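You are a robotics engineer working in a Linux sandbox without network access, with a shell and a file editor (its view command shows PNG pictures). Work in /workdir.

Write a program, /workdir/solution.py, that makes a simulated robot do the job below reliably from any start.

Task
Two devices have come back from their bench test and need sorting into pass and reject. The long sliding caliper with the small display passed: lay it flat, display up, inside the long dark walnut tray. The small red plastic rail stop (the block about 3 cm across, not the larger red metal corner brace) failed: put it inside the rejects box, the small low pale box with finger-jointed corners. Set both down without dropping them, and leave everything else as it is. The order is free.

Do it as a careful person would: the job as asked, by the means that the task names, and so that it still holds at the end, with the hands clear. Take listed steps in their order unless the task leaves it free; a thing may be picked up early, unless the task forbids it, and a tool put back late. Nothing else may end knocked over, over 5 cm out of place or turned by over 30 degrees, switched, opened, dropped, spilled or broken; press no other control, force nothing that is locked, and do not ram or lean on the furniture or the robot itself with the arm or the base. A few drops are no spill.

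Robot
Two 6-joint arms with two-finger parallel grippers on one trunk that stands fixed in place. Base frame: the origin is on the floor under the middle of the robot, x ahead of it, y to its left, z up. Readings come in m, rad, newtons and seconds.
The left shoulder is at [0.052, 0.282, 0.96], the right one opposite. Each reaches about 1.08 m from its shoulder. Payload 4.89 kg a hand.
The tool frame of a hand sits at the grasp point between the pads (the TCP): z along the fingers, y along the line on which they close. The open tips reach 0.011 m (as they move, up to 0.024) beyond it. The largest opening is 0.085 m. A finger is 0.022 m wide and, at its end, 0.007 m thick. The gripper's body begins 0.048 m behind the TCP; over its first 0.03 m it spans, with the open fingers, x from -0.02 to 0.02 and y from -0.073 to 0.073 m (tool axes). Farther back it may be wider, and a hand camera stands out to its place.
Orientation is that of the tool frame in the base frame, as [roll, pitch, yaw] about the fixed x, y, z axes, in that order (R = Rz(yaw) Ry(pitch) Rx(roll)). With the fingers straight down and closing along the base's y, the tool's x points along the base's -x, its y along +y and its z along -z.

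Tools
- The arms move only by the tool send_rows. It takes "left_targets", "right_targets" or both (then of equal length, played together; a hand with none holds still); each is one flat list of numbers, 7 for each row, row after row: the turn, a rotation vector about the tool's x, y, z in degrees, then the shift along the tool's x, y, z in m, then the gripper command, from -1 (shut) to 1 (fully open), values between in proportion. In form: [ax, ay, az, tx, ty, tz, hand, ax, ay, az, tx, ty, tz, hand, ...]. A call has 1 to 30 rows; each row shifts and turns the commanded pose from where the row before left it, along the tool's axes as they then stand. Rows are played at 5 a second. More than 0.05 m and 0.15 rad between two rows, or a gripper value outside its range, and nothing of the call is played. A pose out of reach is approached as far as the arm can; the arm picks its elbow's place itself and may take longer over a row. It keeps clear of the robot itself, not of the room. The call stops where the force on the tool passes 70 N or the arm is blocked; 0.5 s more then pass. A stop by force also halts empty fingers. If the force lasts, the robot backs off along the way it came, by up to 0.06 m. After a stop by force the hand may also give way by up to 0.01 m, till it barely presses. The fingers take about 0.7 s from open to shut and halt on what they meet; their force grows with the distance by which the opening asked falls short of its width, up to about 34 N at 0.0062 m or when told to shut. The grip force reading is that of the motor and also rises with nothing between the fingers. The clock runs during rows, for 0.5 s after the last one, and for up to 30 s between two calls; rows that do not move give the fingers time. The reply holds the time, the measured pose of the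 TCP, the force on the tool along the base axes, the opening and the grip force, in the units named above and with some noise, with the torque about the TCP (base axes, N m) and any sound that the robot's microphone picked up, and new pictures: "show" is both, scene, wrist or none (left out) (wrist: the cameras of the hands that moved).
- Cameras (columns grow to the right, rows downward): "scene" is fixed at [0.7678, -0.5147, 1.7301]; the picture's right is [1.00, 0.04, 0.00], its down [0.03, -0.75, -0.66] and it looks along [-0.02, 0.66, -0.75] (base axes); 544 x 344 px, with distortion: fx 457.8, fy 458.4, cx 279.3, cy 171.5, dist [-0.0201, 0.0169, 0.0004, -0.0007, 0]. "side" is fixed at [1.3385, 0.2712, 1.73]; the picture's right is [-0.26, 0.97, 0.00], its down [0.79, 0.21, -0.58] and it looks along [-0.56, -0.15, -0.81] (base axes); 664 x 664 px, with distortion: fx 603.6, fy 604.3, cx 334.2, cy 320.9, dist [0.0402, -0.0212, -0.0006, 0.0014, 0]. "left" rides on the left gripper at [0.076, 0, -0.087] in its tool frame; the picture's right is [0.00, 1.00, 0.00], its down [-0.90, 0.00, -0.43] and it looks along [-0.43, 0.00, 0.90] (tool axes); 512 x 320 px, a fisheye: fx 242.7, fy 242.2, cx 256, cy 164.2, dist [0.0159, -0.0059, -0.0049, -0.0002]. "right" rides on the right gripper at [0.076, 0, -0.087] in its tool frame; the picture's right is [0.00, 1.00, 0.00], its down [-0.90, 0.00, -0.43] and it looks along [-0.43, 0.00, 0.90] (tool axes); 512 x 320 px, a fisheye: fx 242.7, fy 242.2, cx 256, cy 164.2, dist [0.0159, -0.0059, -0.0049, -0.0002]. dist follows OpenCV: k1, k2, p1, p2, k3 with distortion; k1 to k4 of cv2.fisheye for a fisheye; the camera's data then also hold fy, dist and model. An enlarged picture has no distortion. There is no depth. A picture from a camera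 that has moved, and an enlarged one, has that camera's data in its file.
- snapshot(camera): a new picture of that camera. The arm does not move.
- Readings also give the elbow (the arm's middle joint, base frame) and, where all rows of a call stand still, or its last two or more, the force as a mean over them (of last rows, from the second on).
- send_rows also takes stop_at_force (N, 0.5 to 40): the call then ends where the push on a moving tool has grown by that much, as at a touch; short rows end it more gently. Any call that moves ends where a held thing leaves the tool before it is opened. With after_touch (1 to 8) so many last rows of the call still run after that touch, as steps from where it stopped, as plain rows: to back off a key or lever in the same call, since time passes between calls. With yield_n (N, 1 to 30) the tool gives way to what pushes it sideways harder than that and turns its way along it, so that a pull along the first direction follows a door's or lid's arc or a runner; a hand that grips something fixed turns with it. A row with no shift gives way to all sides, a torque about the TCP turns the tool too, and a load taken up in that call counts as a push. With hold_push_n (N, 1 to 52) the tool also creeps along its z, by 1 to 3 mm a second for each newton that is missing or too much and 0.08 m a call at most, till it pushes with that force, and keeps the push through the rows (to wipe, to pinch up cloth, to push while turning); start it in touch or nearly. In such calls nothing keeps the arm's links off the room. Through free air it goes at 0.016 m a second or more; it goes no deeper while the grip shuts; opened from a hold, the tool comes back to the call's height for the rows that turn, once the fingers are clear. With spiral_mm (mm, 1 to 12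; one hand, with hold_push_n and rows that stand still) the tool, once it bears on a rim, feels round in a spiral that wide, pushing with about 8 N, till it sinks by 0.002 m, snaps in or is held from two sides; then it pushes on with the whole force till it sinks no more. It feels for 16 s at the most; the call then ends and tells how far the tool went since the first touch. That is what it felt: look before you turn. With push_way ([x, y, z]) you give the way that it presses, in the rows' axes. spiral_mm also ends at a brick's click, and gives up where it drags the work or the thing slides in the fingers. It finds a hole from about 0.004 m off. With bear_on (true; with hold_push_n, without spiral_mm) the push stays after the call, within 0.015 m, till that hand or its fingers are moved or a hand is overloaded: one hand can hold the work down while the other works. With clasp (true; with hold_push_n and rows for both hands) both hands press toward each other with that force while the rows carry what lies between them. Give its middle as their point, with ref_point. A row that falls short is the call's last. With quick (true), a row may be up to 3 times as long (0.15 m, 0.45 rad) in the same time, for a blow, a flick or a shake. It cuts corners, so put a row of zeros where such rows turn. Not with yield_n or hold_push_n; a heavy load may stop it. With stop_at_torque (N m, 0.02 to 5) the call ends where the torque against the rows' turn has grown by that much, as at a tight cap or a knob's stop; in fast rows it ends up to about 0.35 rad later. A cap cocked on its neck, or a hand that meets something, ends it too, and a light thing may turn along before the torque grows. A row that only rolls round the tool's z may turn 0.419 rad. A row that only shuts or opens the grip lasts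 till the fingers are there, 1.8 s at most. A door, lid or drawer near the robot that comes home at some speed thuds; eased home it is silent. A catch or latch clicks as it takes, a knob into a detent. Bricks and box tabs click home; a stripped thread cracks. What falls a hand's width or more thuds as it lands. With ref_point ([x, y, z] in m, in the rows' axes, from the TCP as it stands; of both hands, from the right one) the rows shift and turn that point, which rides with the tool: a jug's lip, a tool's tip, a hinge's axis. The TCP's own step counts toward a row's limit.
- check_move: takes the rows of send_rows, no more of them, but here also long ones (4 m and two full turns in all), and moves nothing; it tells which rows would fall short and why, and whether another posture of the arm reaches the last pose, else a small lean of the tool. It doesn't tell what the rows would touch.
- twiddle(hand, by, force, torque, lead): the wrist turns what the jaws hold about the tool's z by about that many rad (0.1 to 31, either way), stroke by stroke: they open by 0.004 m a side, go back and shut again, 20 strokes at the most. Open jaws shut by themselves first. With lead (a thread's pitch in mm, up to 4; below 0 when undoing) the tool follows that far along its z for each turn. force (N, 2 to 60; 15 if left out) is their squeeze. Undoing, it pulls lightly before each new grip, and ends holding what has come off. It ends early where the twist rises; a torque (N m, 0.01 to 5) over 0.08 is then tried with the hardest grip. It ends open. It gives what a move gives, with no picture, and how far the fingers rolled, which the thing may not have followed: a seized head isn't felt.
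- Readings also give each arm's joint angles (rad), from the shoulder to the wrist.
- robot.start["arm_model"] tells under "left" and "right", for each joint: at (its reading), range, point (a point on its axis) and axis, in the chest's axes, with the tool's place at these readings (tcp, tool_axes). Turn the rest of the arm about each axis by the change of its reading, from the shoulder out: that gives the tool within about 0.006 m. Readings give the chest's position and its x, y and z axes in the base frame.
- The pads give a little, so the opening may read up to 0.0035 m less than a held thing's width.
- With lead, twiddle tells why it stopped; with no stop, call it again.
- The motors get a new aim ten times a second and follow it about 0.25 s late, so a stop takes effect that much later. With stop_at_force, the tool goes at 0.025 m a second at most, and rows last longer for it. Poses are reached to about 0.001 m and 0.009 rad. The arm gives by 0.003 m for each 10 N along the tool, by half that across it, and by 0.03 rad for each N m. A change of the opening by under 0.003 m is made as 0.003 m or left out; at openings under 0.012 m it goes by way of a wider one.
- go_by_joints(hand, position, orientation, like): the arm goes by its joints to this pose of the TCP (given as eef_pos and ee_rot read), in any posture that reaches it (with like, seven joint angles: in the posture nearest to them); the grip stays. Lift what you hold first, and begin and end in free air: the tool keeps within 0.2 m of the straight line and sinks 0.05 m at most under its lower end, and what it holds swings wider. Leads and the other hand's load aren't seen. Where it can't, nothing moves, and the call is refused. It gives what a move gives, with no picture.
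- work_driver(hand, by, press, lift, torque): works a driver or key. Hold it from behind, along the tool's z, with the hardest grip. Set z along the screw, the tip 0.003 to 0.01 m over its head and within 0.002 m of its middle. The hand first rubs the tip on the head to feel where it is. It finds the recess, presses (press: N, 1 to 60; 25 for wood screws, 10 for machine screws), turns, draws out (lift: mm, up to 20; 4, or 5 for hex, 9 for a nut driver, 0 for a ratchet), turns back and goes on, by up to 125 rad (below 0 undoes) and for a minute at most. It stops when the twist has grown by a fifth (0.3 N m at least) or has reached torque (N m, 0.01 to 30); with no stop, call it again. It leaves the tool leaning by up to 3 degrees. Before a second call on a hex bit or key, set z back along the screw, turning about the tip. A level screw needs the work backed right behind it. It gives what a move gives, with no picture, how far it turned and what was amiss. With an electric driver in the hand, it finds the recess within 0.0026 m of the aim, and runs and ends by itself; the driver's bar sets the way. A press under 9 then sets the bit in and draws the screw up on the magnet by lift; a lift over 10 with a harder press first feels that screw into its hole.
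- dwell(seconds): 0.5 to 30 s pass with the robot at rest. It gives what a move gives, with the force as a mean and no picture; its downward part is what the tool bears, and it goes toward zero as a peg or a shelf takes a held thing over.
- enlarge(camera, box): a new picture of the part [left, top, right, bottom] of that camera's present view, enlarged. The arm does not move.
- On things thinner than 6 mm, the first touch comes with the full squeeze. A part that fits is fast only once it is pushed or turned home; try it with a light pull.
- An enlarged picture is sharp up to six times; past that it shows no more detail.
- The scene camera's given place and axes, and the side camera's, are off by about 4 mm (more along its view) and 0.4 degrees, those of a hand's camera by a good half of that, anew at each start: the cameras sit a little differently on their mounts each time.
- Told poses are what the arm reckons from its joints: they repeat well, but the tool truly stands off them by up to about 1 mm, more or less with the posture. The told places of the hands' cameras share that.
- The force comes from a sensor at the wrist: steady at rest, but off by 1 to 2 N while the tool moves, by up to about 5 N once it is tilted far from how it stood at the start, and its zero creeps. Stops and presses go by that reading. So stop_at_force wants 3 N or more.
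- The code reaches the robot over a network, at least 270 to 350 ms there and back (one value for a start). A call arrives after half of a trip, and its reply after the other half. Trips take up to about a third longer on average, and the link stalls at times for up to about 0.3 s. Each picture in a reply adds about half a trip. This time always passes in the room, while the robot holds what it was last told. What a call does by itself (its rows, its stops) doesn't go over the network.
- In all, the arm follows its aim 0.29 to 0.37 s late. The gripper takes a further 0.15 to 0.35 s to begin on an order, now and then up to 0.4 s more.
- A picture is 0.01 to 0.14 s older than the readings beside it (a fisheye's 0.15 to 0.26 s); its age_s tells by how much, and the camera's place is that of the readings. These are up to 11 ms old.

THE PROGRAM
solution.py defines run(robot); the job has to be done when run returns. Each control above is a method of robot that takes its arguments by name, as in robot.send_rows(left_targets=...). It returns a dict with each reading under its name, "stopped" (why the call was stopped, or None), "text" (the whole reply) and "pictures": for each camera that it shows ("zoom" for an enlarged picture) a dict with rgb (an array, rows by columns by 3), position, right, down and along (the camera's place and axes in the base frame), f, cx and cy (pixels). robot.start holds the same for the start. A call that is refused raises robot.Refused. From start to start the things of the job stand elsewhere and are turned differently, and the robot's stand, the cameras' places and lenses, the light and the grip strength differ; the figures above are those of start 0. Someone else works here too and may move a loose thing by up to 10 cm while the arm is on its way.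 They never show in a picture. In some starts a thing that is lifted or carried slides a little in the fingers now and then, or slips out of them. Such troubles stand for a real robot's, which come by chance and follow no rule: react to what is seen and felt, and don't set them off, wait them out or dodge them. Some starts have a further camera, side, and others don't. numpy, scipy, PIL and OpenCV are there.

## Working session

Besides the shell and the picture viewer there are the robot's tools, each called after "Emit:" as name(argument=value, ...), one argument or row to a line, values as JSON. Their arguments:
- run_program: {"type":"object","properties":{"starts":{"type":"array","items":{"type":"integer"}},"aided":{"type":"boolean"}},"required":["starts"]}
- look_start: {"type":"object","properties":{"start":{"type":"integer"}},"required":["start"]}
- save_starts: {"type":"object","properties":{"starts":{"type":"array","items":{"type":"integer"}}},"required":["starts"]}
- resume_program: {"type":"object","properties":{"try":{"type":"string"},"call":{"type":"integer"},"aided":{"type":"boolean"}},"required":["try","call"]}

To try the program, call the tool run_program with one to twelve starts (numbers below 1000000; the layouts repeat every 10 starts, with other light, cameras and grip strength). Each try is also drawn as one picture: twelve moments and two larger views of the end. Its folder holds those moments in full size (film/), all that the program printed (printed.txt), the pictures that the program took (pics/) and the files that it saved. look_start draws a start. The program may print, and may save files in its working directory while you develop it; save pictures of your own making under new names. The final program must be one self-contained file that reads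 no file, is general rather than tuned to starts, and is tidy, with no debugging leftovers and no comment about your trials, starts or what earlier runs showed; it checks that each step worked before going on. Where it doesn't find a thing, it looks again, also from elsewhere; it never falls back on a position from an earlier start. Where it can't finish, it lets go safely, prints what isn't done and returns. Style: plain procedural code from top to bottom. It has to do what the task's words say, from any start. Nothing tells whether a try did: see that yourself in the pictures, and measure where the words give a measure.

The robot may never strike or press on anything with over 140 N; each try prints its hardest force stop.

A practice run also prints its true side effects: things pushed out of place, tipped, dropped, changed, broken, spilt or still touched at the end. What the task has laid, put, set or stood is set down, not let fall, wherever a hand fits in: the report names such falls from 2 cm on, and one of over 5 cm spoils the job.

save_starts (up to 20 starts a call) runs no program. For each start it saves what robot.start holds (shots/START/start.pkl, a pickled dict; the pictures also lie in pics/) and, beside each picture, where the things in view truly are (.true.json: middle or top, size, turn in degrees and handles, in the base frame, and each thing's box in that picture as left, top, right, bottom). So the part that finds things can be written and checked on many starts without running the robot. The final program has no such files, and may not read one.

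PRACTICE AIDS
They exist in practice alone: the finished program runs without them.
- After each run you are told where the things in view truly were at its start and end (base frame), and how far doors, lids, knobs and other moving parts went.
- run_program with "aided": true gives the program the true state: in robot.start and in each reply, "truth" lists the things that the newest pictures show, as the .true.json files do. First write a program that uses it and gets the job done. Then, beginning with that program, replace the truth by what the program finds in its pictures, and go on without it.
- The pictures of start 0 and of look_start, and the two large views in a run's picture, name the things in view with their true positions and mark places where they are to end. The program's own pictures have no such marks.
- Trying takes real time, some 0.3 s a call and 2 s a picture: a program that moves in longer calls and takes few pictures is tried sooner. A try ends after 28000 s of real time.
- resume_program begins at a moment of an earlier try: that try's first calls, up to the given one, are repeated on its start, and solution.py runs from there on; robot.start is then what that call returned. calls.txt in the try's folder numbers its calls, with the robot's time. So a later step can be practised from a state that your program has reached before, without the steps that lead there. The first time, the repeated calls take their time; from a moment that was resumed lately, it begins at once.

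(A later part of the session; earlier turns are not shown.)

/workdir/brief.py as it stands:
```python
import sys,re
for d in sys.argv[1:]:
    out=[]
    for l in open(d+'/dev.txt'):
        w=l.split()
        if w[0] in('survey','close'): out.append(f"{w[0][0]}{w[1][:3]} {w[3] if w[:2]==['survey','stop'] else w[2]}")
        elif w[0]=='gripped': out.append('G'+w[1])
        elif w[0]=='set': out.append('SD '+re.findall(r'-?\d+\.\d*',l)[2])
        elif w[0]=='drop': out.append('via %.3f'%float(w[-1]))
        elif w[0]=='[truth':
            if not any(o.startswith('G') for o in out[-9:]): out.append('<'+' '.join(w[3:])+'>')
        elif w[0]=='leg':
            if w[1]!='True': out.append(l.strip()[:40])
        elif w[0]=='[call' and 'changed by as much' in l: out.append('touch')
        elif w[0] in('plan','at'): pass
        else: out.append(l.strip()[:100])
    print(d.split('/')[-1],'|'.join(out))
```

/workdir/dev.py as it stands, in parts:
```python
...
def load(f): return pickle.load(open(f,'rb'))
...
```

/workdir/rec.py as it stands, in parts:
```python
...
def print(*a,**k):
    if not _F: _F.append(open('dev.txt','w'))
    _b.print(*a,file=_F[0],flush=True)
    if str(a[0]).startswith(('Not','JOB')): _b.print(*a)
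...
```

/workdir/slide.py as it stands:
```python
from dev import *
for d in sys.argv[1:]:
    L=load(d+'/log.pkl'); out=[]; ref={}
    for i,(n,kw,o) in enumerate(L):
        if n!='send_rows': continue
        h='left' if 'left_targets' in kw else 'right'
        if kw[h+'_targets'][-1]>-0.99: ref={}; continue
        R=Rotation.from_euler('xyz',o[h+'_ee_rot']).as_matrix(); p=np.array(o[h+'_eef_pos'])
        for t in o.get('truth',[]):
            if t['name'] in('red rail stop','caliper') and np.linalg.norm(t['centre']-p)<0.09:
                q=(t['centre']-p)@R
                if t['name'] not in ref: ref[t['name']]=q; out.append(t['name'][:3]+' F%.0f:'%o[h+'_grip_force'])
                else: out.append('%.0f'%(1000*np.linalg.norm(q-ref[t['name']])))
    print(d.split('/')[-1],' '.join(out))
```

Emit:
run_program(
  starts=[40,41,42,43,44,45,46,47,48,49,52,53],
  aided=true,
)

```text
start 40: the program ran to its end; ended at 231 s after 79 calls; force stops 0; side effects: none; picture: runs/012_start40/film.png
truly, at the start (base frame, m): caliper middle [0.858, 0.088, 0.863], turned 0.0 degrees; walnut tray middle [0.908, 0.232, 0.909], turned 0.0 degrees; red rail stop middle [0.676, -0.057, 0.875], turned -45.0 degrees; finger-jointed box top [0.91, 0.038, 0.865], turned -176.0 degrees; small plywood box middle [0.735, 0.475, 0.96], turned 0.0 degrees; caliper slider middle [0.796, 0.098, 0.868], slid to 0.016 (shut 0.0, open 0.135); plywood beam middle [0.845, 0.372, 0.897], turned 0.0 degrees; thin lath middle [0.714, -0.222, 0.866], turned 5.0 degrees
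truly, at the end (base frame, m): caliper middle [0.857, 0.247, 0.869], turned -1.0 degrees; walnut tray middle [0.908, 0.232, 0.909], turned 0.0 degrees; red rail stop middle [0.923, 0.029, 0.88], turned -7.0 degrees; finger-jointed box top [0.91, 0.036, 0.865], turned -177.0 degrees; small plywood box middle [0.735, 0.475, 0.96], turned 0.0 degrees
truly, parts that move: caliper slider slides from 0 (shut) to 135 (open) mm: 16 at the start, 15.9 to 16 on the way, 15.9 at the end; inner runner rail slides from 0 (shut) to 140 (open) mm: 0 at the start, 0 to 0 on the way, 0 at the end
JOB stop 113.0
JOB caliper 219.6

start 41: the program ran to its end; ended at 239 s after 82 calls; force stops 0; side effects: none; picture: runs/012_start41/film.png
truly, at the start (base frame, m): caliper middle [0.858, 0.038, 0.863], turned 0.0 degrees; walnut tray middle [0.908, 0.182, 0.909], turned 0.0 degrees; red rail stop middle [0.635, -0.036, 0.875], turned -58.0 degrees; finger-jointed box top [0.938, -0.008, 0.865], turned -179.0 degrees; thin lath middle [0.714, -0.272, 0.866], turned 5.0 degrees; small plywood box middle [0.735, 0.425, 0.96], turned 0.0 degrees; spruce slat middle [0.752, -0.32, 0.865], turned 13.0 degrees; inner runner rail middle [0.795, -0.27, 0.89], slid to 0.0 (shut 0.0, open 0.14); drawer runner middle [0.796, -0.27, 0.89], turned -21.0 degrees; stained rail middle [0.802, -0.228, 0.871], turned 0.0 degrees; tapered strip middle [0.758, -0.38, 0.869], turned 6.0 degrees; plywood beam middle [0.845, 0.322, 0.897], turned 0.0 degrees; caliper slider middle [0.796, 0.048, 0.868], slid to 0.016 (shut 0.0, open 0.135); squat block middle [0.885, -0.3, 0.873], turned 90.0 degrees
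truly, at the end (base frame, m): caliper middle [0.861, 0.193, 0.87], turned 9.0 degrees; walnut tray middle [0.908, 0.182, 0.909], turned 0.0 degrees; red rail stop middle [0.958, -0.008, 0.88], turned -101.0 degrees; finger-jointed box top [0.938, -0.008, 0.865], turned -179.0 degrees; small plywood box middle [0.735, 0.425, 0.96], turned 0.0 degrees; thin lath middle [0.714, -0.272, 0.866], turned 5.0 degrees; spruce slat middle [0.752, -0.32, 0.865], turned 13.0 degrees
truly, parts that move: inner runner rail slides from 0 (shut) to 140 (open) mm: 0 at the start, 0 to 0 on the way, 0 at the end; caliper slider slides from 0 (shut) to 135 (open) mm: 16 at the start, 15.9 to 16 on the way, 15.9 at the end
JOB stop 116.9
JOB caliper 228.0

start 42: the program ran to its end; ended at 238 s after 82 calls; force stops 0; side effects: none; picture: runs/012_start42/film.png
truly, at the start (base frame, m): caliper middle [0.598, -0.615, 0.863], turned -45.0 degrees; walnut tray middle [0.736, -0.548, 0.909], turned -45.0 degrees; red rail stop middle [0.362, -0.547, 0.875], turned 161.0 degrees; finger-jointed box top [0.541, -0.72, 0.865], turned -139.0 degrees; caliper slider middle [0.561, -0.564, 0.868], slid to 0.016 (shut 0.0, open 0.135); finger-jointed box middle [0.541, -0.72, 0.89], turned -139.0 degrees; stained rail middle [0.372, -0.764, 0.871], turned -45.0 degrees; inner runner rail middle [0.336, -0.788, 0.89], slid to 0.0 (shut 0.0, open 0.14); drawer runner middle [0.337, -0.789, 0.89], turned -66.0 degrees; thin lath middle [0.278, -0.732, 0.866], turned -40.0 degrees; spruce slat middle [0.27, -0.793, 0.865], turned -32.0 degrees; chunky block middle [0.594, -0.855, 0.878], turned -45.0 degrees; tapered strip middle [0.232, -0.84, 0.869], turned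 -39.0 degrees; pine block middle [0.416, -0.942, 0.883], turned -45.0 degrees; small plywood box middle [0.785, -0.254, 0.96], turned -45.0 degrees
truly, at the end (base frame, m): caliper middle [0.72, -0.492, 0.87], turned -46.0 degrees; walnut tray middle [0.736, -0.548, 0.909], turned -45.0 degrees; red rail stop middle [0.539, -0.719, 0.88], turned 142.0 degrees; finger-jointed box top [0.541, -0.72, 0.865], turned -139.0 degrees; finger-jointed box middle [0.541, -0.72, 0.89], turned -139.0 degrees; stained rail middle [0.372, -0.764, 0.871], turned -45.0 degrees; inner runner rail middle [0.336, -0.788, 0.89], slid to 0.0 (shut 0.0, open 0.14); drawer runner middle [0.337, -0.789, 0.89], turned -66.0 degrees; thin lath middle [0.278, -0.732, 0.866], turned -40.0 degrees; spruce slat middle [0.27, -0.793, 0.865], turned -32.0 degrees; caliper slider middle [0.684, -0.441, 0.874], slid to 0.0163 (shut 0.0, open 0.135); chunky block middle [0.594, -0.855, 0.878], turned -45.0 degrees; tapered strip middle [0.232, -0.84, 0.869], turned -39.0 degrees
truly, parts that move: caliper slider slides from 0 (shut) to 135 (open) mm: 16 at the start, 16 to 16.3 on the way, 16.3 at the end; inner runner rail slides from 0 (shut) to 140 (open) mm: 0 at the start, 0 to 0 on the way, 0 at the end
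JOB stop 118.0
JOB caliper 226.8

start 43: the program ran to its end; ended at 228 s after 80 calls; force stops 0; side effects: none; picture: runs/012_start43/film.png
truly, at the start (base frame, m): caliper middle [0.858, 0.088, 0.863], turned 0.0 degrees; walnut tray middle [0.908, 0.232, 0.909], turned 0.0 degrees; red rail stop middle [0.796, -0.04, 0.875], turned 114.0 degrees; finger-jointed box top [0.896, -0.035, 0.865], turned -79.0 degrees; thin lath middle [0.714, -0.222, 0.866], turned 5.0 degrees; spruce slat middle [0.752, -0.27, 0.865], turned 13.0 degrees; inner runner rail middle [0.795, -0.22, 0.89], slid to 0.0 (shut 0.0, open 0.14); drawer runner middle [0.796, -0.22, 0.89], turned -21.0 degrees; small plywood box middle [0.735, 0.475, 0.96], turned 0.0 degrees; stained rail middle [0.802, -0.178, 0.871], turned 0.0 degrees; tapered strip middle [0.758, -0.33, 0.869], turned 6.0 degrees
truly, at the end (base frame, m): caliper middle [0.83, 0.26, 0.87], turned -1.0 degrees; walnut tray middle [0.908, 0.232, 0.909], turned 0.0 degrees; red rail stop middle [0.897, -0.035, 0.88], turned 102.0 degrees; finger-jointed box top [0.896, -0.035, 0.865], turned -79.0 degrees; thin lath middle [0.714, -0.222, 0.866], turned 5.0 degrees; small plywood box middle [0.735, 0.475, 0.96], turned 0.0 degrees; spruce slat middle [0.752, -0.27, 0.865], turned 13.0 degrees
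truly, parts that move: inner runner rail slides from 0 (shut) to 140 (open) mm: 0 at the start, 0 to 0 on the way, 0 at the end; caliper slider slides from 0 (shut) to 135 (open) mm: 16 at the start, 16 to 16.4 on the way, 16.4 at the end
JOB stop 102.6
JOB caliper 216.3

start 44: the program ran to its end; ended at 299 s after 102 calls; force stops 0; side effects: none; picture: runs/012_start44/film.png
truly, at the start (base frame, m): caliper middle [0.858, 0.088, 0.863], turned 0.0 degrees; walnut tray middle [0.908, 0.232, 0.909], turned 0.0 degrees; red rail stop middle [0.766, -0.049, 0.875], turned -140.0 degrees; finger-jointed box top [0.897, -0.006, 0.865], turned 46.0 degrees; thin lath middle [0.714, -0.222, 0.866], turned 5.0 degrees; spruce slat middle [0.752, -0.27, 0.865], turned 13.0 degrees; inner runner rail middle [0.795, -0.22, 0.89], slid to 0.0 (shut 0.0, open 0.14); drawer runner middle [0.796, -0.22, 0.89], turned -21.0 degrees; small plywood box middle [0.735, 0.475, 0.96], turned 0.0 degrees; stained rail middle [0.802, -0.178, 0.871], turned 0.0 degrees; tapered strip middle [0.758, -0.33, 0.869], turned 6.0 degrees
truly, at the end (base frame, m): caliper middle [0.842, 0.261, 0.869], turned -1.0 degrees; walnut tray middle [0.908, 0.232, 0.909], turned 0.0 degrees; red rail stop middle [0.902, 0.01, 0.88], turned -135.0 degrees; finger-jointed box top [0.897, -0.006, 0.865], turned 46.0 degrees; small plywood box middle [0.735, 0.475, 0.96], turned 0.0 degrees; thin lath middle [0.714, -0.222, 0.866], turned 5.0 degrees
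truly, parts that move: inner runner rail slides from 0 (shut) to 140 (open) mm: 0 at the start, 0 to 0 on the way, 0 at the end; caliper slider slides from 0 (shut) to 135 (open) mm: 16 at the start, 15.7 to 16 on the way, 15.7 at the end
JOB stop 175.6
JOB caliper 287.5

start 45: the program ran to its end; ended at 278 s after 101 calls; force stops 0; side effects: none; picture: runs/012_start45/film.png
truly, at the start (base frame, m): caliper middle [0.858, 0.038, 0.863], turned 0.0 degrees; walnut tray middle [0.908, 0.182, 0.909], turned 0.0 degrees; red rail stop middle [0.817, -0.093, 0.875], turned 133.0 degrees; finger-jointed box top [0.92, -0.05, 0.865], turned 90.0 degrees; thin lath middle [0.714, -0.272, 0.866], turned 5.0 degrees; small plywood box middle [0.735, 0.425, 0.96], turned 0.0 degrees; inner runner rail middle [0.795, -0.27, 0.89], slid to 0.0 (shut 0.0, open 0.14); drawer runner middle [0.796, -0.27, 0.89], turned -21.0 degrees; spruce slat middle [0.752, -0.32, 0.865], turned 13.0 degrees; stained rail middle [0.802, -0.228, 0.871], turned 0.0 degrees; caliper slider middle [0.796, 0.048, 0.868], slid to 0.016 (shut 0.0, open 0.135); plywood beam middle [0.845, 0.322, 0.897], turned 0.0 degrees; tapered strip middle [0.758, -0.38, 0.869], turned 6.0 degrees
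truly, at the end (base frame, m): caliper middle [0.83, 0.209, 0.87], turned -1.0 degrees; walnut tray middle [0.908, 0.182, 0.909], turned 0.0 degrees; red rail stop middle [0.928, -0.05, 0.88], turned 160.0 degrees; finger-jointed box top [0.92, -0.05, 0.865], turned 90.0 degrees; small plywood box middle [0.735, 0.425, 0.96], turned 0.0 degrees; thin lath middle [0.714, -0.272, 0.866], turned 5.0 degrees; caliper slider middle [0.768, 0.22, 0.874], slid to 0.0163 (shut 0.0, open 0.135)
truly, parts that move: inner runner rail slides from 0 (shut) to 140 (open) mm: 0 at the start, 0 to 0 on the way, 0 at the end; caliper slider slides from 0 (shut) to 135 (open) mm: 16 at the start, 16 to 16.3 on the way, 16.3 at the end
JOB stop 158.1
JOB caliper 267.3

start 46: the program ran to its end; ended at 287 s after 101 calls; force stops 0; side effects: none; picture: runs/012_start46/film.png
truly, at the start (base frame, m): caliper middle [0.858, 0.088, 0.863], turned 0.0 degrees; walnut tray middle [0.908, 0.232, 0.909], turned 0.0 degrees; red rail stop middle [0.705, 0.096, 0.875], turned -60.0 degrees; finger-jointed box top [0.884, 0.001, 0.865], turned -141.0 degrees; small plywood box middle [0.735, 0.475, 0.96], turned 0.0 degrees; thin lath middle [0.714, -0.222, 0.866], turned 5.0 degrees; inner runner rail middle [0.795, -0.22, 0.89], slid to 0.0 (shut 0.0, open 0.14); drawer runner middle [0.796, -0.22, 0.89], turned -21.0 degrees; spruce slat middle [0.752, -0.27, 0.865], turned 13.0 degrees; stained rail middle [0.802, -0.178, 0.871], turned 0.0 degrees; plywood beam middle [0.845, 0.372, 0.897], turned 0.0 degrees; tapered strip middle [0.758, -0.33, 0.869], turned 6.0 degrees; caliper slider middle [0.796, 0.098, 0.868], slid to 0.016 (shut 0.0, open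 0.135); finger-jointed box middle [0.884, 0.001, 0.89], turned -141.0 degrees; squat block middle [0.885, -0.25, 0.873], turned 90.0 degrees
truly, at the end (base frame, m): caliper middle [0.83, 0.26, 0.87], turned -1.0 degrees; walnut tray middle [0.908, 0.232, 0.909], turned 0.0 degrees; red rail stop middle [0.885, 0.01, 0.88], turned -59.0 degrees; finger-jointed box top [0.884, 0.001, 0.865], turned -141.0 degrees; small plywood box middle [0.735, 0.475, 0.96], turned 0.0 degrees; thin lath middle [0.714, -0.222, 0.866], turned 5.0 degrees; caliper slider middle [0.769, 0.271, 0.874], slid to 0.0163 (shut 0.0, open 0.135)
truly, parts that move: inner runner rail slides from 0 (shut) to 140 (open) mm: 0 at the start, 0 to 0 on the way, 0 at the end; caliper slider slides from 0 (shut) to 135 (open) mm: 16 at the start, 16 to 16.3 on the way, 16.3 at the end
JOB stop 165.9
JOB caliper 275.0

start 47: the program ran to its end; ended at 232 s after 80 calls; force stops 0; side effects: none; picture: runs/012_start47/film.png
truly, at the start (base frame, m): caliper middle [0.858, 0.088, 0.863], turned 0.0 degrees; walnut tray middle [0.908, 0.232, 0.909], turned 0.0 degrees; red rail stop middle [0.652, 0.067, 0.875], turned -164.0 degrees; finger-jointed box top [0.8, -0.052, 0.865], turned 12.0 degrees; thin lath middle [0.714, -0.222, 0.866], turned 5.0 degrees; small plywood box middle [0.735, 0.475, 0.96], turned 0.0 degrees; spruce slat middle [0.752, -0.27, 0.865], turned 13.0 degrees; inner runner rail middle [0.795, -0.22, 0.89], slid to 0.0 (shut 0.0, open 0.14); drawer runner middle [0.796, -0.22, 0.89], turned -21.0 degrees; stained rail middle [0.802, -0.178, 0.871], turned 0.0 degrees; finger-jointed box middle [0.8, -0.052, 0.89], turned 12.0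 degrees; tapered strip middle [0.758, -0.33, 0.869], turned 6.0 degrees; plywood beam middle [0.845, 0.372, 0.897], turned 0.0 degrees; squat block middle [0.885, -0.25, 0.873], turned 90.0 degrees; caliper slider middle [0.796, 0.098, 0.868], slid to 0.016 (shut 0.0, open 0.135)
truly, at the end (base frame, m): caliper middle [0.855, 0.248, 0.87], turned -1.0 degrees; walnut tray middle [0.908, 0.232, 0.909], turned 0.0 degrees; red rail stop middle [0.8, -0.058, 0.88], turned -168.0 degrees; finger-jointed box top [0.8, -0.052, 0.865], turned 12.0 degrees; small plywood box middle [0.735, 0.475, 0.96], turned 0.0 degrees; thin lath middle [0.714, -0.222, 0.866], turned 5.0 degrees; spruce slat middle [0.752, -0.27, 0.865], turned 13.0 degrees; caliper slider middle [0.794, 0.259, 0.874], slid to 0.0162 (shut 0.0, open 0.135)
truly, parts that move: inner runner rail slides from 0 (shut) to 140 (open) mm: 0 at the start, 0 to 0 on the way, 0 at the end; caliper slider slides from 0 (shut) to 135 (open) mm: 16 at the start, 16 to 16.3 on the way, 16.2 at the end
JOB stop 109.5
JOB caliper 220.1

start 48: the program ran to its end; ended at 232 s after 81 calls; force stops 0; side effects: none; picture: runs/012_start48/film.png
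truly, at the start (base frame, m): caliper middle [0.858, 0.038, 0.863], turned 0.0 degrees; walnut tray middle [0.908, 0.182, 0.909], turned 0.0 degrees; red rail stop middle [0.708, -0.007, 0.875], turned -16.0 degrees; finger-jointed box top [0.828, -0.08, 0.865], turned 168.0 degrees; thin lath middle [0.714, -0.272, 0.866], turned 5.0 degrees; spruce slat middle [0.752, -0.32, 0.865], turned 13.0 degrees; inner runner rail middle [0.795, -0.27, 0.89], slid to 0.0 (shut 0.0, open 0.14); drawer runner middle [0.796, -0.27, 0.89], turned -21.0 degrees; stained rail middle [0.802, -0.228, 0.871], turned 0.0 degrees; tapered strip middle [0.758, -0.38, 0.869], turned 6.0 degrees; small plywood box middle [0.735, 0.425, 0.96], turned 0.0 degrees; finger-jointed box middle [0.828, -0.08, 0.89], turned 168.0 degrees; squat block middle [0.885, -0.3, 0.873], turned 90.0 degrees
truly, at the end (base frame, m): caliper middle [0.833, 0.209, 0.869], turned -1.0 degrees; walnut tray middle [0.908, 0.182, 0.909], turned 0.0 degrees; red rail stop middle [0.826, -0.091, 0.88], turned -102.0 degrees; finger-jointed box top [0.828, -0.08, 0.865], turned 168.0 degrees; thin lath middle [0.714, -0.272, 0.866], turned 5.0 degrees; small plywood box middle [0.735, 0.425, 0.96], turned 0.0 degrees; spruce slat middle [0.752, -0.32, 0.865], turned 13.0 degrees; inner runner rail middle [0.795, -0.27, 0.89], slid to 0.0 (shut 0.0, open 0.14); drawer runner middle [0.796, -0.27, 0.89], turned -21.0 degrees
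truly, parts that move: inner runner rail slides from 0 (shut) to 140 (open) mm: 0 at the start, 0 to 0 on the way, 0 at the end; caliper slider slides from 0 (shut) to 135 (open) mm: 16 at the start, 15.9 to 16 on the way, 15.9 at the end
JOB stop 111.2
JOB caliper 221.2

start 49: the program ran to its end; ended at 300 s after 103 calls; force stops 0; side effects: none; picture: runs/012_start49/film.png
truly, at the start (base frame, m): caliper middle [0.908, 0.038, 0.863], turned 0.0 degrees; walnut tray middle [0.958, 0.182, 0.909], turned 0.0 degrees; red rail stop middle [0.814, -0.035, 0.875], turned -38.0 degrees; finger-jointed box top [0.964, -0.035, 0.865], turned 174.0 degrees; small plywood box middle [0.785, 0.425, 0.96], turned 0.0 degrees; thin lath middle [0.764, -0.272, 0.866], turned 5.0 degrees; caliper slider middle [0.846, 0.048, 0.868], slid to 0.016 (shut 0.0, open 0.135); plywood beam middle [0.895, 0.322, 0.897], turned 0.0 degrees
truly, at the end (base frame, m): caliper middle [0.88, 0.206, 0.87], turned -1.0 degrees; walnut tray middle [0.958, 0.182, 0.909], turned 0.0 degrees; red rail stop middle [0.987, -0.035, 0.88], turned -13.0 degrees; finger-jointed box top [0.964, -0.035, 0.865], turned 174.0 degrees; small plywood box middle [0.785, 0.425, 0.96], turned 0.0 degrees
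truly, parts that move: caliper slider slides from 0 (shut) to 135 (open) mm: 16 at the start, 16 to 16 on the way, 16 at the end; inner runner rail slides from 0 (shut) to 140 (open) mm: 0 at the start, 0 to 0 on the way, 0 at the end
JOB stop 171.9
JOB caliper 288.4

start 52: the program ran to its end; ended at 226 s after 78 calls; force stops 0; side effects: none; picture: runs/012_start52/film.png
truly, at the start (base frame, m): caliper middle [0.598, -0.615, 0.863], turned -45.0 degrees; walnut tray middle [0.736, -0.548, 0.909], turned -45.0 degrees; red rail stop middle [0.362, -0.547, 0.875], turned 161.0 degrees; finger-jointed box top [0.541, -0.72, 0.865], turned -139.0 degrees; caliper slider middle [0.561, -0.564, 0.868], slid to 0.016 (shut 0.0, open 0.135); thin lath middle [0.278, -0.732, 0.866], turned -40.0 degrees; stained rail middle [0.372, -0.764, 0.871], turned -45.0 degrees; finger-jointed box middle [0.541, -0.72, 0.89], turned -139.0 degrees; inner runner rail middle [0.336, -0.788, 0.89], slid to 0.0 (shut 0.0, open 0.14)
truly, at the end (base frame, m): caliper middle [0.703, -0.474, 0.869], turned -46.0 degrees; walnut tray middle [0.736, -0.548, 0.909], turned -45.0 degrees; red rail stop middle [0.533, -0.712, 0.88], turned 132.0 degrees; finger-jointed box top [0.541, -0.72, 0.865], turned -139.0 degrees; thin lath middle [0.278, -0.732, 0.866], turned -40.0 degrees; stained rail middle [0.372, -0.764, 0.871], turned -45.0 degrees; caliper slider middle [0.667, -0.423, 0.874], slid to 0.016 (shut 0.0, open 0.135); finger-jointed box middle [0.541, -0.72, 0.89], turned -139.0 degrees; inner runner rail middle [0.336, -0.788, 0.89], slid to 0.0 (shut 0.0, open 0.14)
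truly, parts that move: caliper slider slides from 0 (shut) to 135 (open) mm: 16 at the start, 16 to 16 on the way, 16 at the end; inner runner rail slides from 0 (shut) to 140 (open) mm: 0 at the start, 0 to 0 on the way, 0 at the end
JOB stop 109.8
JOB caliper 214.5

start 53: the program ran to its end; ended at 231 s after 80 calls; force stops 0; side effects: none; picture: runs/012_start53/film.png
truly, at the start (base frame, m): caliper middle [0.858, 0.088, 0.863], turned 0.0 degrees; walnut tray middle [0.908, 0.232, 0.909], turned 0.0 degrees; red rail stop middle [0.796, -0.04, 0.875], turned 114.0 degrees; finger-jointed box top [0.896, -0.035, 0.865], turned -79.0 degrees; thin lath middle [0.714, -0.222, 0.866], turned 5.0 degrees; spruce slat middle [0.752, -0.27, 0.865], turned 13.0 degrees; inner runner rail middle [0.795, -0.22, 0.89], slid to 0.0 (shut 0.0, open 0.14); drawer runner middle [0.796, -0.22, 0.89], turned -21.0 degrees; stained rail middle [0.802, -0.178, 0.871], turned 0.0 degrees; tapered strip middle [0.758, -0.33, 0.869], turned 6.0 degrees; small plywood box middle [0.735, 0.475, 0.96], turned 0.0 degrees; squat block middle [0.885, -0.25, 0.873], turned 90.0 degrees
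truly, at the end (base frame, m): caliper middle [0.838, 0.259, 0.87], turned -1.0 degrees; walnut tray middle [0.908, 0.232, 0.909], turned 0.0 degrees; red rail stop middle [0.894, -0.036, 0.88], turned 102.0 degrees; finger-jointed box top [0.896, -0.035, 0.865], turned -79.0 degrees; thin lath middle [0.714, -0.222, 0.866], turned 5.0 degrees; small plywood box middle [0.735, 0.475, 0.96], turned 0.0 degrees; spruce slat middle [0.752, -0.27, 0.865], turned 13.0 degrees
truly, parts that move: inner runner rail slides from 0 (shut) to 140 (open) mm: 0 at the start, 0 to 0 on the way, 0 at the end; caliper slider slides from 0 (shut) to 135 (open) mm: 16 at the start, 16 to 16.3 on the way, 16.3 at the end
JOB stop 104.0
JOB caliper 218.6
```

```bash
cd /workdir; python3 brief.py runs/012_* | cut -c1-420; python3 slide.py runs/012_*
```

```text
012_start40 stra 0.28|sbox 0.42|scal 0.49|ssto 0.0018|csto 0.0006|G0.032|via 0.975|cbox 0.51|touch|SD 0.|cbox 0.47|JOB stop 113.0|stra 0.34|sbox 0.51|scal 0.42|ssto 0.0015|ccal 0.42|G0.0525|via 1.047|touch|SD -0.0002|ctra 0.38|ccal 0.59|JOB caliper 219.6|ctra 0.37|ccal 0.59|cbox 0.47
012_start41 stra 0.29|sbox 0.48|scal 0.44|ssto 0.0019|csto 0.0007|G0.0281|via 0.978|cbox 0.47|touch|SD 0.0007|cbox 0.54|JOB stop 116.9|stra 0.33|sbox 0.52|scal 0.36|ssto 0.0021|ccal 0.45|G0.0524|via 1.047|touch|SD -0.0003|ctra 0.43|ccal 0.57|JOB caliper 228.0|ctra 0.43|ccal 0.56|cbox 0.49
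012_start42 stra 0.29|sbox 0.49|scal 0.5|ssto 0.0015|csto 0.0006|G0.028|via 0.972|cbox 0.56|touch|SD -0.001|cbox 0.56|JOB stop 118.0|stra 0.35|sbox 0.5|scal 0.43|ssto 0.0019|ccal 0.54|G0.0524|via 1.048|touch|SD -0.0011|ctra 0.42|ccal 0.58|JOB caliper 226.8|ctra 0.42|ccal 0.57|cbox 0.54
012_start43 stra 0.33|sbox 0.39|scal 0.56|ssto 0.0009|csto 0.0005|G0.032|via 0.973|cbox 0.42|touch|SD 0.0003|cbox 0.43|JOB stop 102.6|stra 0.36|sbox 0.5|scal 0.36|ssto 0.0022|ccal 0.57|<caliper [0.856, 0.088, 0.864] 0.0 0>|G0.052|via 1.048|touch|SD 0.0002|ctra 0.42|ccal 0.5|JOB caliper 216.3|ctra 0.41|ccal 0.5|cbox 0.48
012_start44 stra 0.33|sbox 0.41|scal 0.56|ssto 0.0009|<red rail stop [0.714, -0.085, 0.875] -141.0 0>|csto 1|stra 0.33|sbox 0.38|scal 0.56|ssto 0.0011|csto 0.0005|G0.0319|via 0.975|cbox 0.47|touch|SD -0.0009|cbox 0.39|JOB stop 175.6|stra 0.35|sbox 0.4|scal 0.42|ssto 0.0034|ccal 0.56|G0.0519|via 1.048|touch|SD -0.001|ctra 0.39|ccal 0.58|JOB caliper 287.5|ctra 0.37|ccal 0.58|cbox 0.31
012_start45 stra 0.31|sbox 0.49|scal 0.49|ssto 0.0009|<red rail stop [0.831, -0.016, 0.875] 140.0 0>|<red rail stop [0.834, 0.001, 0.875] 140.0 0>|csto 1|stra 0.29|sbox 0.49|scal 0.49|ssto 0.0011|csto 0.0005|G0.0282|via 0.975|cbox 0.57|touch|SD -0.0002|cbox 0.51|JOB stop 158.1|stra 0.34|sbox 0.53|scal 0.36|ssto 0.0012|ccal 0.54|G0.0525|via 1.048|touch|SD -0.0002|ctra 0.4|ccal 0.51|JOB caliper 267.3|ctra 0.41|ccal 0.5
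012_start46 stra 0.34|sbox 0.44|scal 0.48|ssto 0.0013|csto 0.0005|no plan|stra 0.35|sbox 0.43|scal 0.48|ssto 0.0008|csto 0.0005|G0.028|via 1.002|cbox 0.35|touch|SD -0.0001|cbox 0.45|JOB stop 165.9|stra 0.35|sbox 0.5|scal 0.39|ssto 0.0052|ccal 0.58|G0.0524|via 1.048|touch|SD -0.0007|ctra 0.44|ccal 0.54|JOB caliper 275.0|ctra 0.42|ccal 0.54|cbox 0.44
012_start47 stra 0.28|sbox 0.41|scal 0.53|ssto 0.0016|csto 0.0006|G0.032|via 0.972|cbox 0.45|touch|SD -0.0003|cbox 0.46|JOB stop 109.5|stra 0.4|sbox 0.48|scal 0.42|ssto 0.0032|ccal 0.58|<caliper [0.856, 0.088, 0.864] 0.0 0>|G0.052|via 1.037|touch|SD -0.0003|ctra 0.43|ccal 0.59|JOB caliper 220.1|ctra 0.42|ccal 0.59|cbox 0.37
012_start48 stra 0.29|sbox 0.46|scal 0.5|ssto 0.001|csto 0.0006|G0.028|via 0.972|cbox 0.41|touch|SD 0.0007|cbox 0.51|JOB stop 111.2|stra 0.35|sbox 0.5|scal 0.35|ssto 0.0025|ccal 0.57|G0.0524|via 1.048|touch|SD -0.0002|ctra 0.42|ccal 0.51|JOB caliper 221.2|ctra 0.42|ccal 0.5|cbox 0.46
012_start49 stra 0.31|sbox 0.39|scal 0.51|ssto 0.0011|<red rail stop [0.753, -0.004, 0.875] -36.0 0>|csto 1|stra 0.31|sbox 0.4|scal 0.52|ssto 0.0011|csto 0.0004|G0.032|via 0.978|cbox 0.33|touch|SD 0.0006|cbox 0.42|JOB stop 171.9|stra 0.33|sbox 0.48|scal 0.35|ssto 0.0018|ccal 0.55|G0.0524|via 1.118|touch|SD -0.0006|ctra 0.36|ccal 0.51|JOB caliper 288.4|ctra 0.37|ccal 0.51|cbox 0.42
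012_start52 stra 0.31|sbox 0.45|scal 0.56|ssto 0.0012|csto 0.0006|G0.0281|via 0.972|cbox 0.43|touch|SD -0.0001|cbox 0.48|JOB stop 109.8|stra 0.37|sbox 0.44|scal 0.47|ssto 0.0023|ccal 0.55|G0.052|via 1.038|touch|SD -0.0002|ctra 0.4|ccal 0.62|JOB caliper 214.5|ctra 0.41|ccal 0.63|cbox 0.48
012_start53 stra 0.33|sbox 0.43|scal 0.54|ssto 0.0006|csto 0.0004|G0.032|via 0.973|cbox 0.41|touch|SD -0.0009|cbox 0.48|JOB stop 104.0|stra 0.35|sbox 0.48|scal 0.38|ssto 0.002|ccal 0.57|G0.052|via 1.048|touch|SD -0.0003|ctra 0.39|ccal 0.54|JOB caliper 218.6|ctra 0.38|ccal 0.54|cbox 0.44
012_start40 red F42: 1 1 1 1 cal F42: 1 cal F41: 1 1 1 1 0 0 0
012_start41 red F38: 1 1 1 0 1 1 cal F38: 0 0 1 1 1 1 1
012_start42 red F40: 1 0 0 1 1 cal F39: 1 1 1 0 0 0 1
012_start43 red F20: 1 1 1 1 cal F21: 1 1 1 1 0 0 0
012_start44 red F22: 1 1 0 1 1 cal F22: 1 1 0 0 0 0 1
012_start45 cal F24: red F24: 1 1 1 0 cal F24: 0 1 1 1 1 1 0
012_start46 red F20: 1 1 0 1 cal F20: 1 cal F20: 1 1 1 1 1 1 0
012_start47 red F44: 1 0 0 1 1 cal F43: 1 1 0 1 1 1
012_start48 red F40: 0 1 0 1 0 cal F39: 0 0 1 1 1 1 0
012_start49 red F27: 1 1 0 1 0 cal F26: 1 1 0 1 1 1 1
012_start52 red F32: 0 1 1 1 1 cal F32: 1 1 0 1 1 1
012_start53 red F32: 1 1 1 1 cal F32: 0 1 1 1 1 1 1
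```

View /workdir/runs/012_start41/film.png

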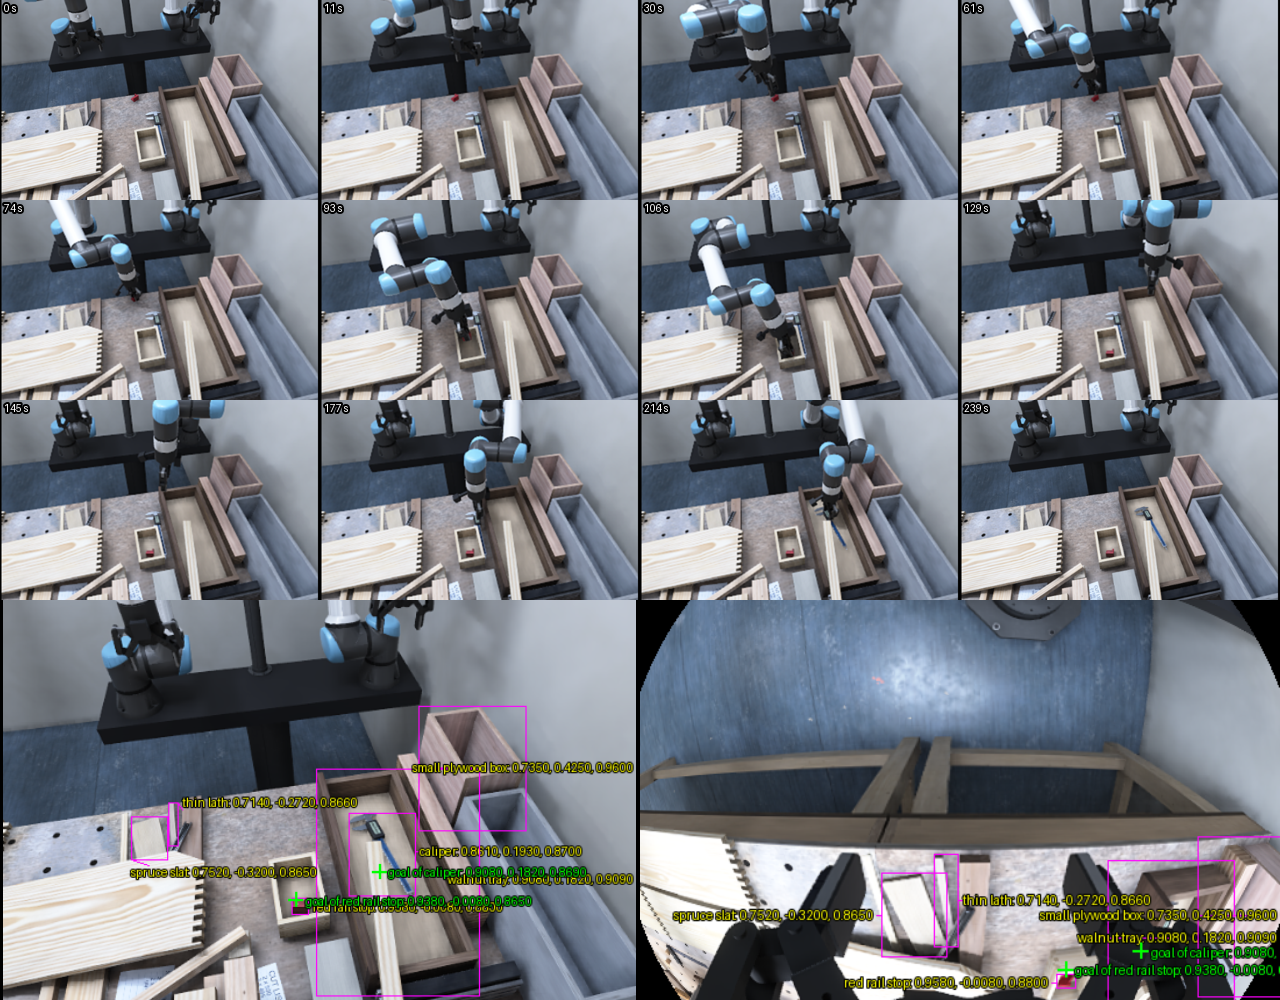

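```bash
cd /workdir; cat runs/012_start40/dev.txt | head -24; echo; head -22 runs/012_start46/dev.txt; python3 - <<'E'
import pickle
L=pickle.load(open('runs/012_start40/log.pkl','rb'))
last=None
for i,(n,kw,o) in enumerate(L):
    for t in o.get('truth',[]):
        if t['name']=='finger-jointed box':
            v=(t.get('centre'),t.get('top'),t['yaw'])
            if v!=last and 'top' in t: print(i,n,v,o.get('right_eef_pos'),o.get('right_opening')); last=v
E
cat maps.py; python3 maps.py -1 runs/012_start49 runs/012_start46 runs/012_start41
```

```text
   survey tray 0.28 [ 0.9116  0.2317  0.86   -0.0121]
   survey box 0.42 [0.9086 0.0377 0.86   0.0628]
   survey caliper 0.49 [ 0.7961  0.1012  0.86   -0.0112]
   survey stop 7 0.0018 [ 0.6767 -0.0567  0.86    5.5501]
   plan [ 0.6789 -0.0543  0.8865  0.8378  0.      0.    ] 0.03200000000000001
   close stop 0.0006 [ 0.67693076 -0.05584616  0.86        5.48033385]
   plan [ 0.6793 -0.0536  0.8865  0.7679  0.      0.    ] 0.03200000000000001
   at grasp [-0.0001  0.0005  0.0003  0.0017 -0.004  -0.0011]
   gripped 0.032 [-0.2, 0.0, 0.9]
   drop [ 0.9195  0.0374  0.8947  1.4591 -0.0822 -0.1823] via 0.9746847733147145
  [truth call 26] red rail stop [0.676, -0.058, 0.963] -46.0 1
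  [truth call 27] red rail stop [0.812, -0.008, 0.964] -24.0 7
  [truth call 28] red rail stop [0.91, 0.037, 0.964] -6.0 12
   leg True 0.032 [-0.6, 0.1, 0.9]
   close box 0.51 [0.9116 0.0367 0.86   0.0873]
  [truth call 30] red rail stop [0.921, 0.031, 0.899] -6.0 11
  [truth call 31] red rail stop [0.921, 0.031, 0.883] -6.0 11
  [call 31 t=98.7] stopped: stopped in row 15 (left hand): the force on the tool changed by as much as was asked; the commanded pose now l
   set down [-0.0002 -0.0002  0.      0.0003  0.0002  0.002 ] [-0.3, 0.3, 1.7]
  [truth call 32] red rail stop [0.923, 0.03, 0.88] -6.0 0
   close box 0.47 [0.9096 0.0387 0.86   0.0698]
JOB stop 113.0
   survey tray 0.34 [0.9068 0.2334 0.86   6.2782]
   survey box 0.51 [0.9098 0.0384 0.86   0.0698]

   survey tray 0.34 [ 0.9105  0.2318  0.86   -0.0021]
   survey box 0.44 [ 0.8825 -0.0002  0.86    0.6877]
   survey caliper 0.48 [0.7945 0.0988 0.86   0.0112]
   survey stop 5 0.0013 [0.7044 0.0957 0.86   5.2709]
   plan [ 0.7057  0.0936  0.889  -1.0123  0.2035  0.1272] 0.028000000000000004
   close stop 0.0005 [0.70508221 0.09454636 0.86       5.23598776]
   no plan
   survey tray 0.35 [0.9118 0.2312 0.86   0.0013]
   survey box 0.43 [0.8818 0.0002 0.86   0.6877]
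   survey caliper 0.48 [ 0.7948  0.0992  0.86   -0.0112]
   survey stop 4 0.0008 [0.7043 0.0956 0.86   5.2709]
   plan [ 0.7056  0.0936  0.889  -1.0123  0.2035  0.1272] 0.028000000000000004
   close stop 0.0005 [0.705039   0.09446161 0.86       5.23598776]
   plan [ 0.7073  0.0906  0.8897 -1.0472  0.3118  0.18  ] 0.028000000000000004
   at grasp [-0.0001  0.0003 -0.0004  0.0017 -0.0075 -0.003 ]
   gripped 0.028 [0.5, -0.4, 0.6]
   drop [ 0.8807  0.0106  0.902  -1.0181  0.1315 -0.1736] via 1.0020087078288034
  [truth call 48] red rail stop [0.705, 0.095, 0.987] -60.0 1
  [truth call 49] red rail stop [0.838, 0.034, 0.987] -61.0 18
  [truth call 50] red rail stop [0.862, 0.023, 0.988] -62.0 23
   leg True 0.028 [-0.3, -0.2, -0.4]
   close box 0.35 [0.8838 0.0022 0.86   0.6877]
0 start (None, [0.91, 0.038, 0.865], -176.0) [0.4634, -0.1008, 1.1981] 0.0851
59 send_rows (None, [0.91, 0.037, 0.865], -176.0) [0.3737, -0.1717, 1.1977] 0.0851
60 send_rows (None, [0.91, 0.036, 0.865], -177.0) [0.3737, -0.1717, 1.1977] 0.0851
from dev import *
ims=[]
for d in sys.argv[2:]:
    M=load(d+'/maps.pkl'); h,m,c,H,P=M[int(sys.argv[1])]
    st={'places':P,'shapes':{n:block_points(n) for n in BLOCKS}}
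    H=np.maximum(H.astype(np.float32),raster(c,[p for n in P for p in solid(st,n)])); im=np.ascontiguousarray(hshow(H))
    cv2.putText(im,d.split('/')[-1],(5,410),0,0.6,(255,255,255),1); ims.append(im)
cv2.imwrite('v/m.png',mont(ims,5,320,320))
```

View /workdir/v/m.png

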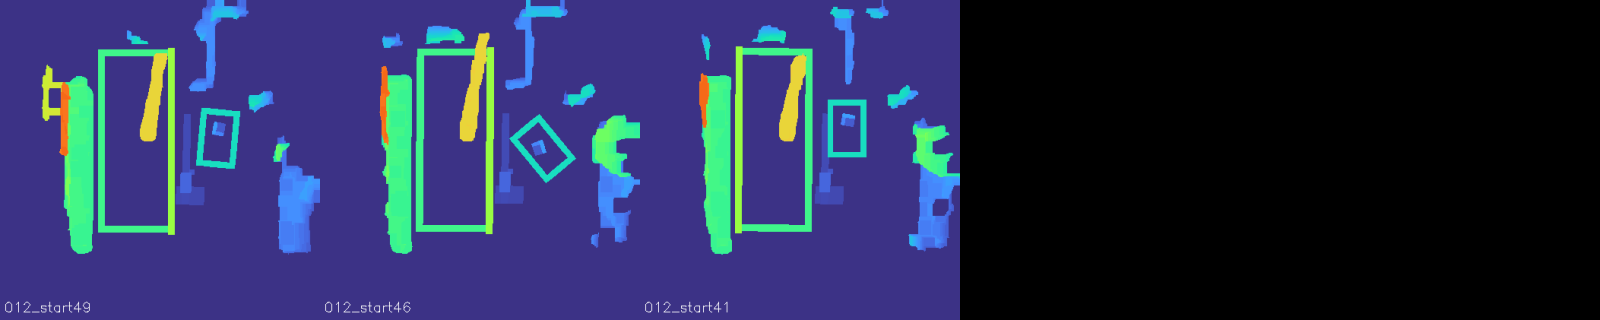

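```bash
cd /workdir; sed -n 24,50p runs/012_start40/dev.txt; sed -n 55,63p runs/012_start40/calls.txt | cut -c1-150; python3 - <<'E'
import pickle
L=pickle.load(open('runs/012_start40/log.pkl','rb'))
for i in range(54,63):
    n,kw,o=L[i]
    print(i,n,o.get('left_eef_pos'),o.get('left_ee_rot'),o.get('left_opening'),o.get('left_ft_force'))
E
```

```text
   survey box 0.51 [0.9098 0.0384 0.86   0.0698]
   survey caliper 0.42 [ 0.7968  0.1009  0.86   -0.0112]
   survey stop 7 0.0015 [0.9234 0.0296 0.865  6.2134]
   plan [0.7969 0.1049 0.8897 1.5596 0.     0.    ] 0.051
   close caliper 0.42 [0.7973 0.1004 0.86   0.0168]
   plan [0.7972 0.1044 0.8897 1.5876 0.     0.    ] 0.051
   at grasp [ 0.0001  0.0002  0.0005  0.001   0.     -0.0016]
   gripped 0.0525 [-0.3, 0.1, 0.3]
   drop [0.7955 0.2636 0.8967 1.5658 0.     0.    ] via 1.0467096466321197
  [truth call 60] caliper [0.859, 0.087, 1.005] 0.0 0
  [truth call 60] finger-jointed box [0.91, 0.036, 0.89] -177.0 0
  [truth call 61] caliper [0.859, 0.087, 1.02] 0.0 0
  [truth call 62] caliper [0.857, 0.231, 1.021] -1.0 1
  [truth call 63] caliper [0.856, 0.245, 1.021] -2.0 1
   leg True 0.0525 [0.0, -0.1, -1.3]
  [truth call 64] caliper [0.857, 0.246, 0.884] -1.0 0
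  [truth call 66] caliper [0.857, 0.246, 0.87] -1.0 0
  [call 66 t=206.0] stopped: stopped in row 13 (left hand): the force on the tool changed by as much as was asked; the commanded pose now l
   set down [ 0.      0.0006 -0.0002  0.0038 -0.002   0.0016] [-0.2, -0.1, 0.4]
   close tray 0.38 [0.9068 0.2314 0.86   6.2706]
   close caliper 0.59 [ 0.7959  0.2606  0.867  -0.0291]
JOB caliper 219.6
   close tray 0.37 [0.9068 0.2314 0.86   6.2681]
   close caliper 0.59 [ 0.7959  0.2606  0.867  -0.0291]
   close box 0.47 [0.9098 0.0374 0.86   0.0349]
55 166.0 s send_rows
56 166.3 s snapshot
57 168.9 s send_rows
58 174.0 s send_rows
59 176.3 s send_rows
60 183.5 s send_rows
61 185.5 s send_rows
62 192.4 s send_rows
63 194.4 s send_rows
54 send_rows [0.7974, 0.104, 1.1093] [-3.14, 0.0, -1.579] 0.0632 [-0.3, 0.2, 0.2]
55 send_rows [0.797, 0.1058, 0.9407] [-3.14, 0.0, -1.581] 0.0632 [-0.4, 0.3, 0.7]
56 snapshot None None None None
57 send_rows [0.7969, 0.1047, 0.9397] [-3.14, 0.0, -1.562] 0.0632 [-0.3, 0.2, 0.1]
58 send_rows [0.7973, 0.1046, 0.8902] [-3.14, 0.0, -1.553] 0.0632 [0.0, 0.1, 0.6]
59 send_rows [0.797, 0.1047, 0.8905] [3.138, 0.0, -1.546] 0.0525 [-0.3, 0.1, 0.3]
60 send_rows [0.7979, 0.1039, 1.0322] [3.137, 0.0, -1.555] 0.0525 [0.0, -0.1, -1.2]
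61 send_rows [0.7978, 0.104, 1.0465] [3.137, 0.0, -1.555] 0.0525 [-0.3, -0.1, -1.5]
62 send_rows [0.796, 0.2487, 1.0468] [-3.133, -0.002, -1.573] 0.0525 [0.3, -0.2, -1.5]
```

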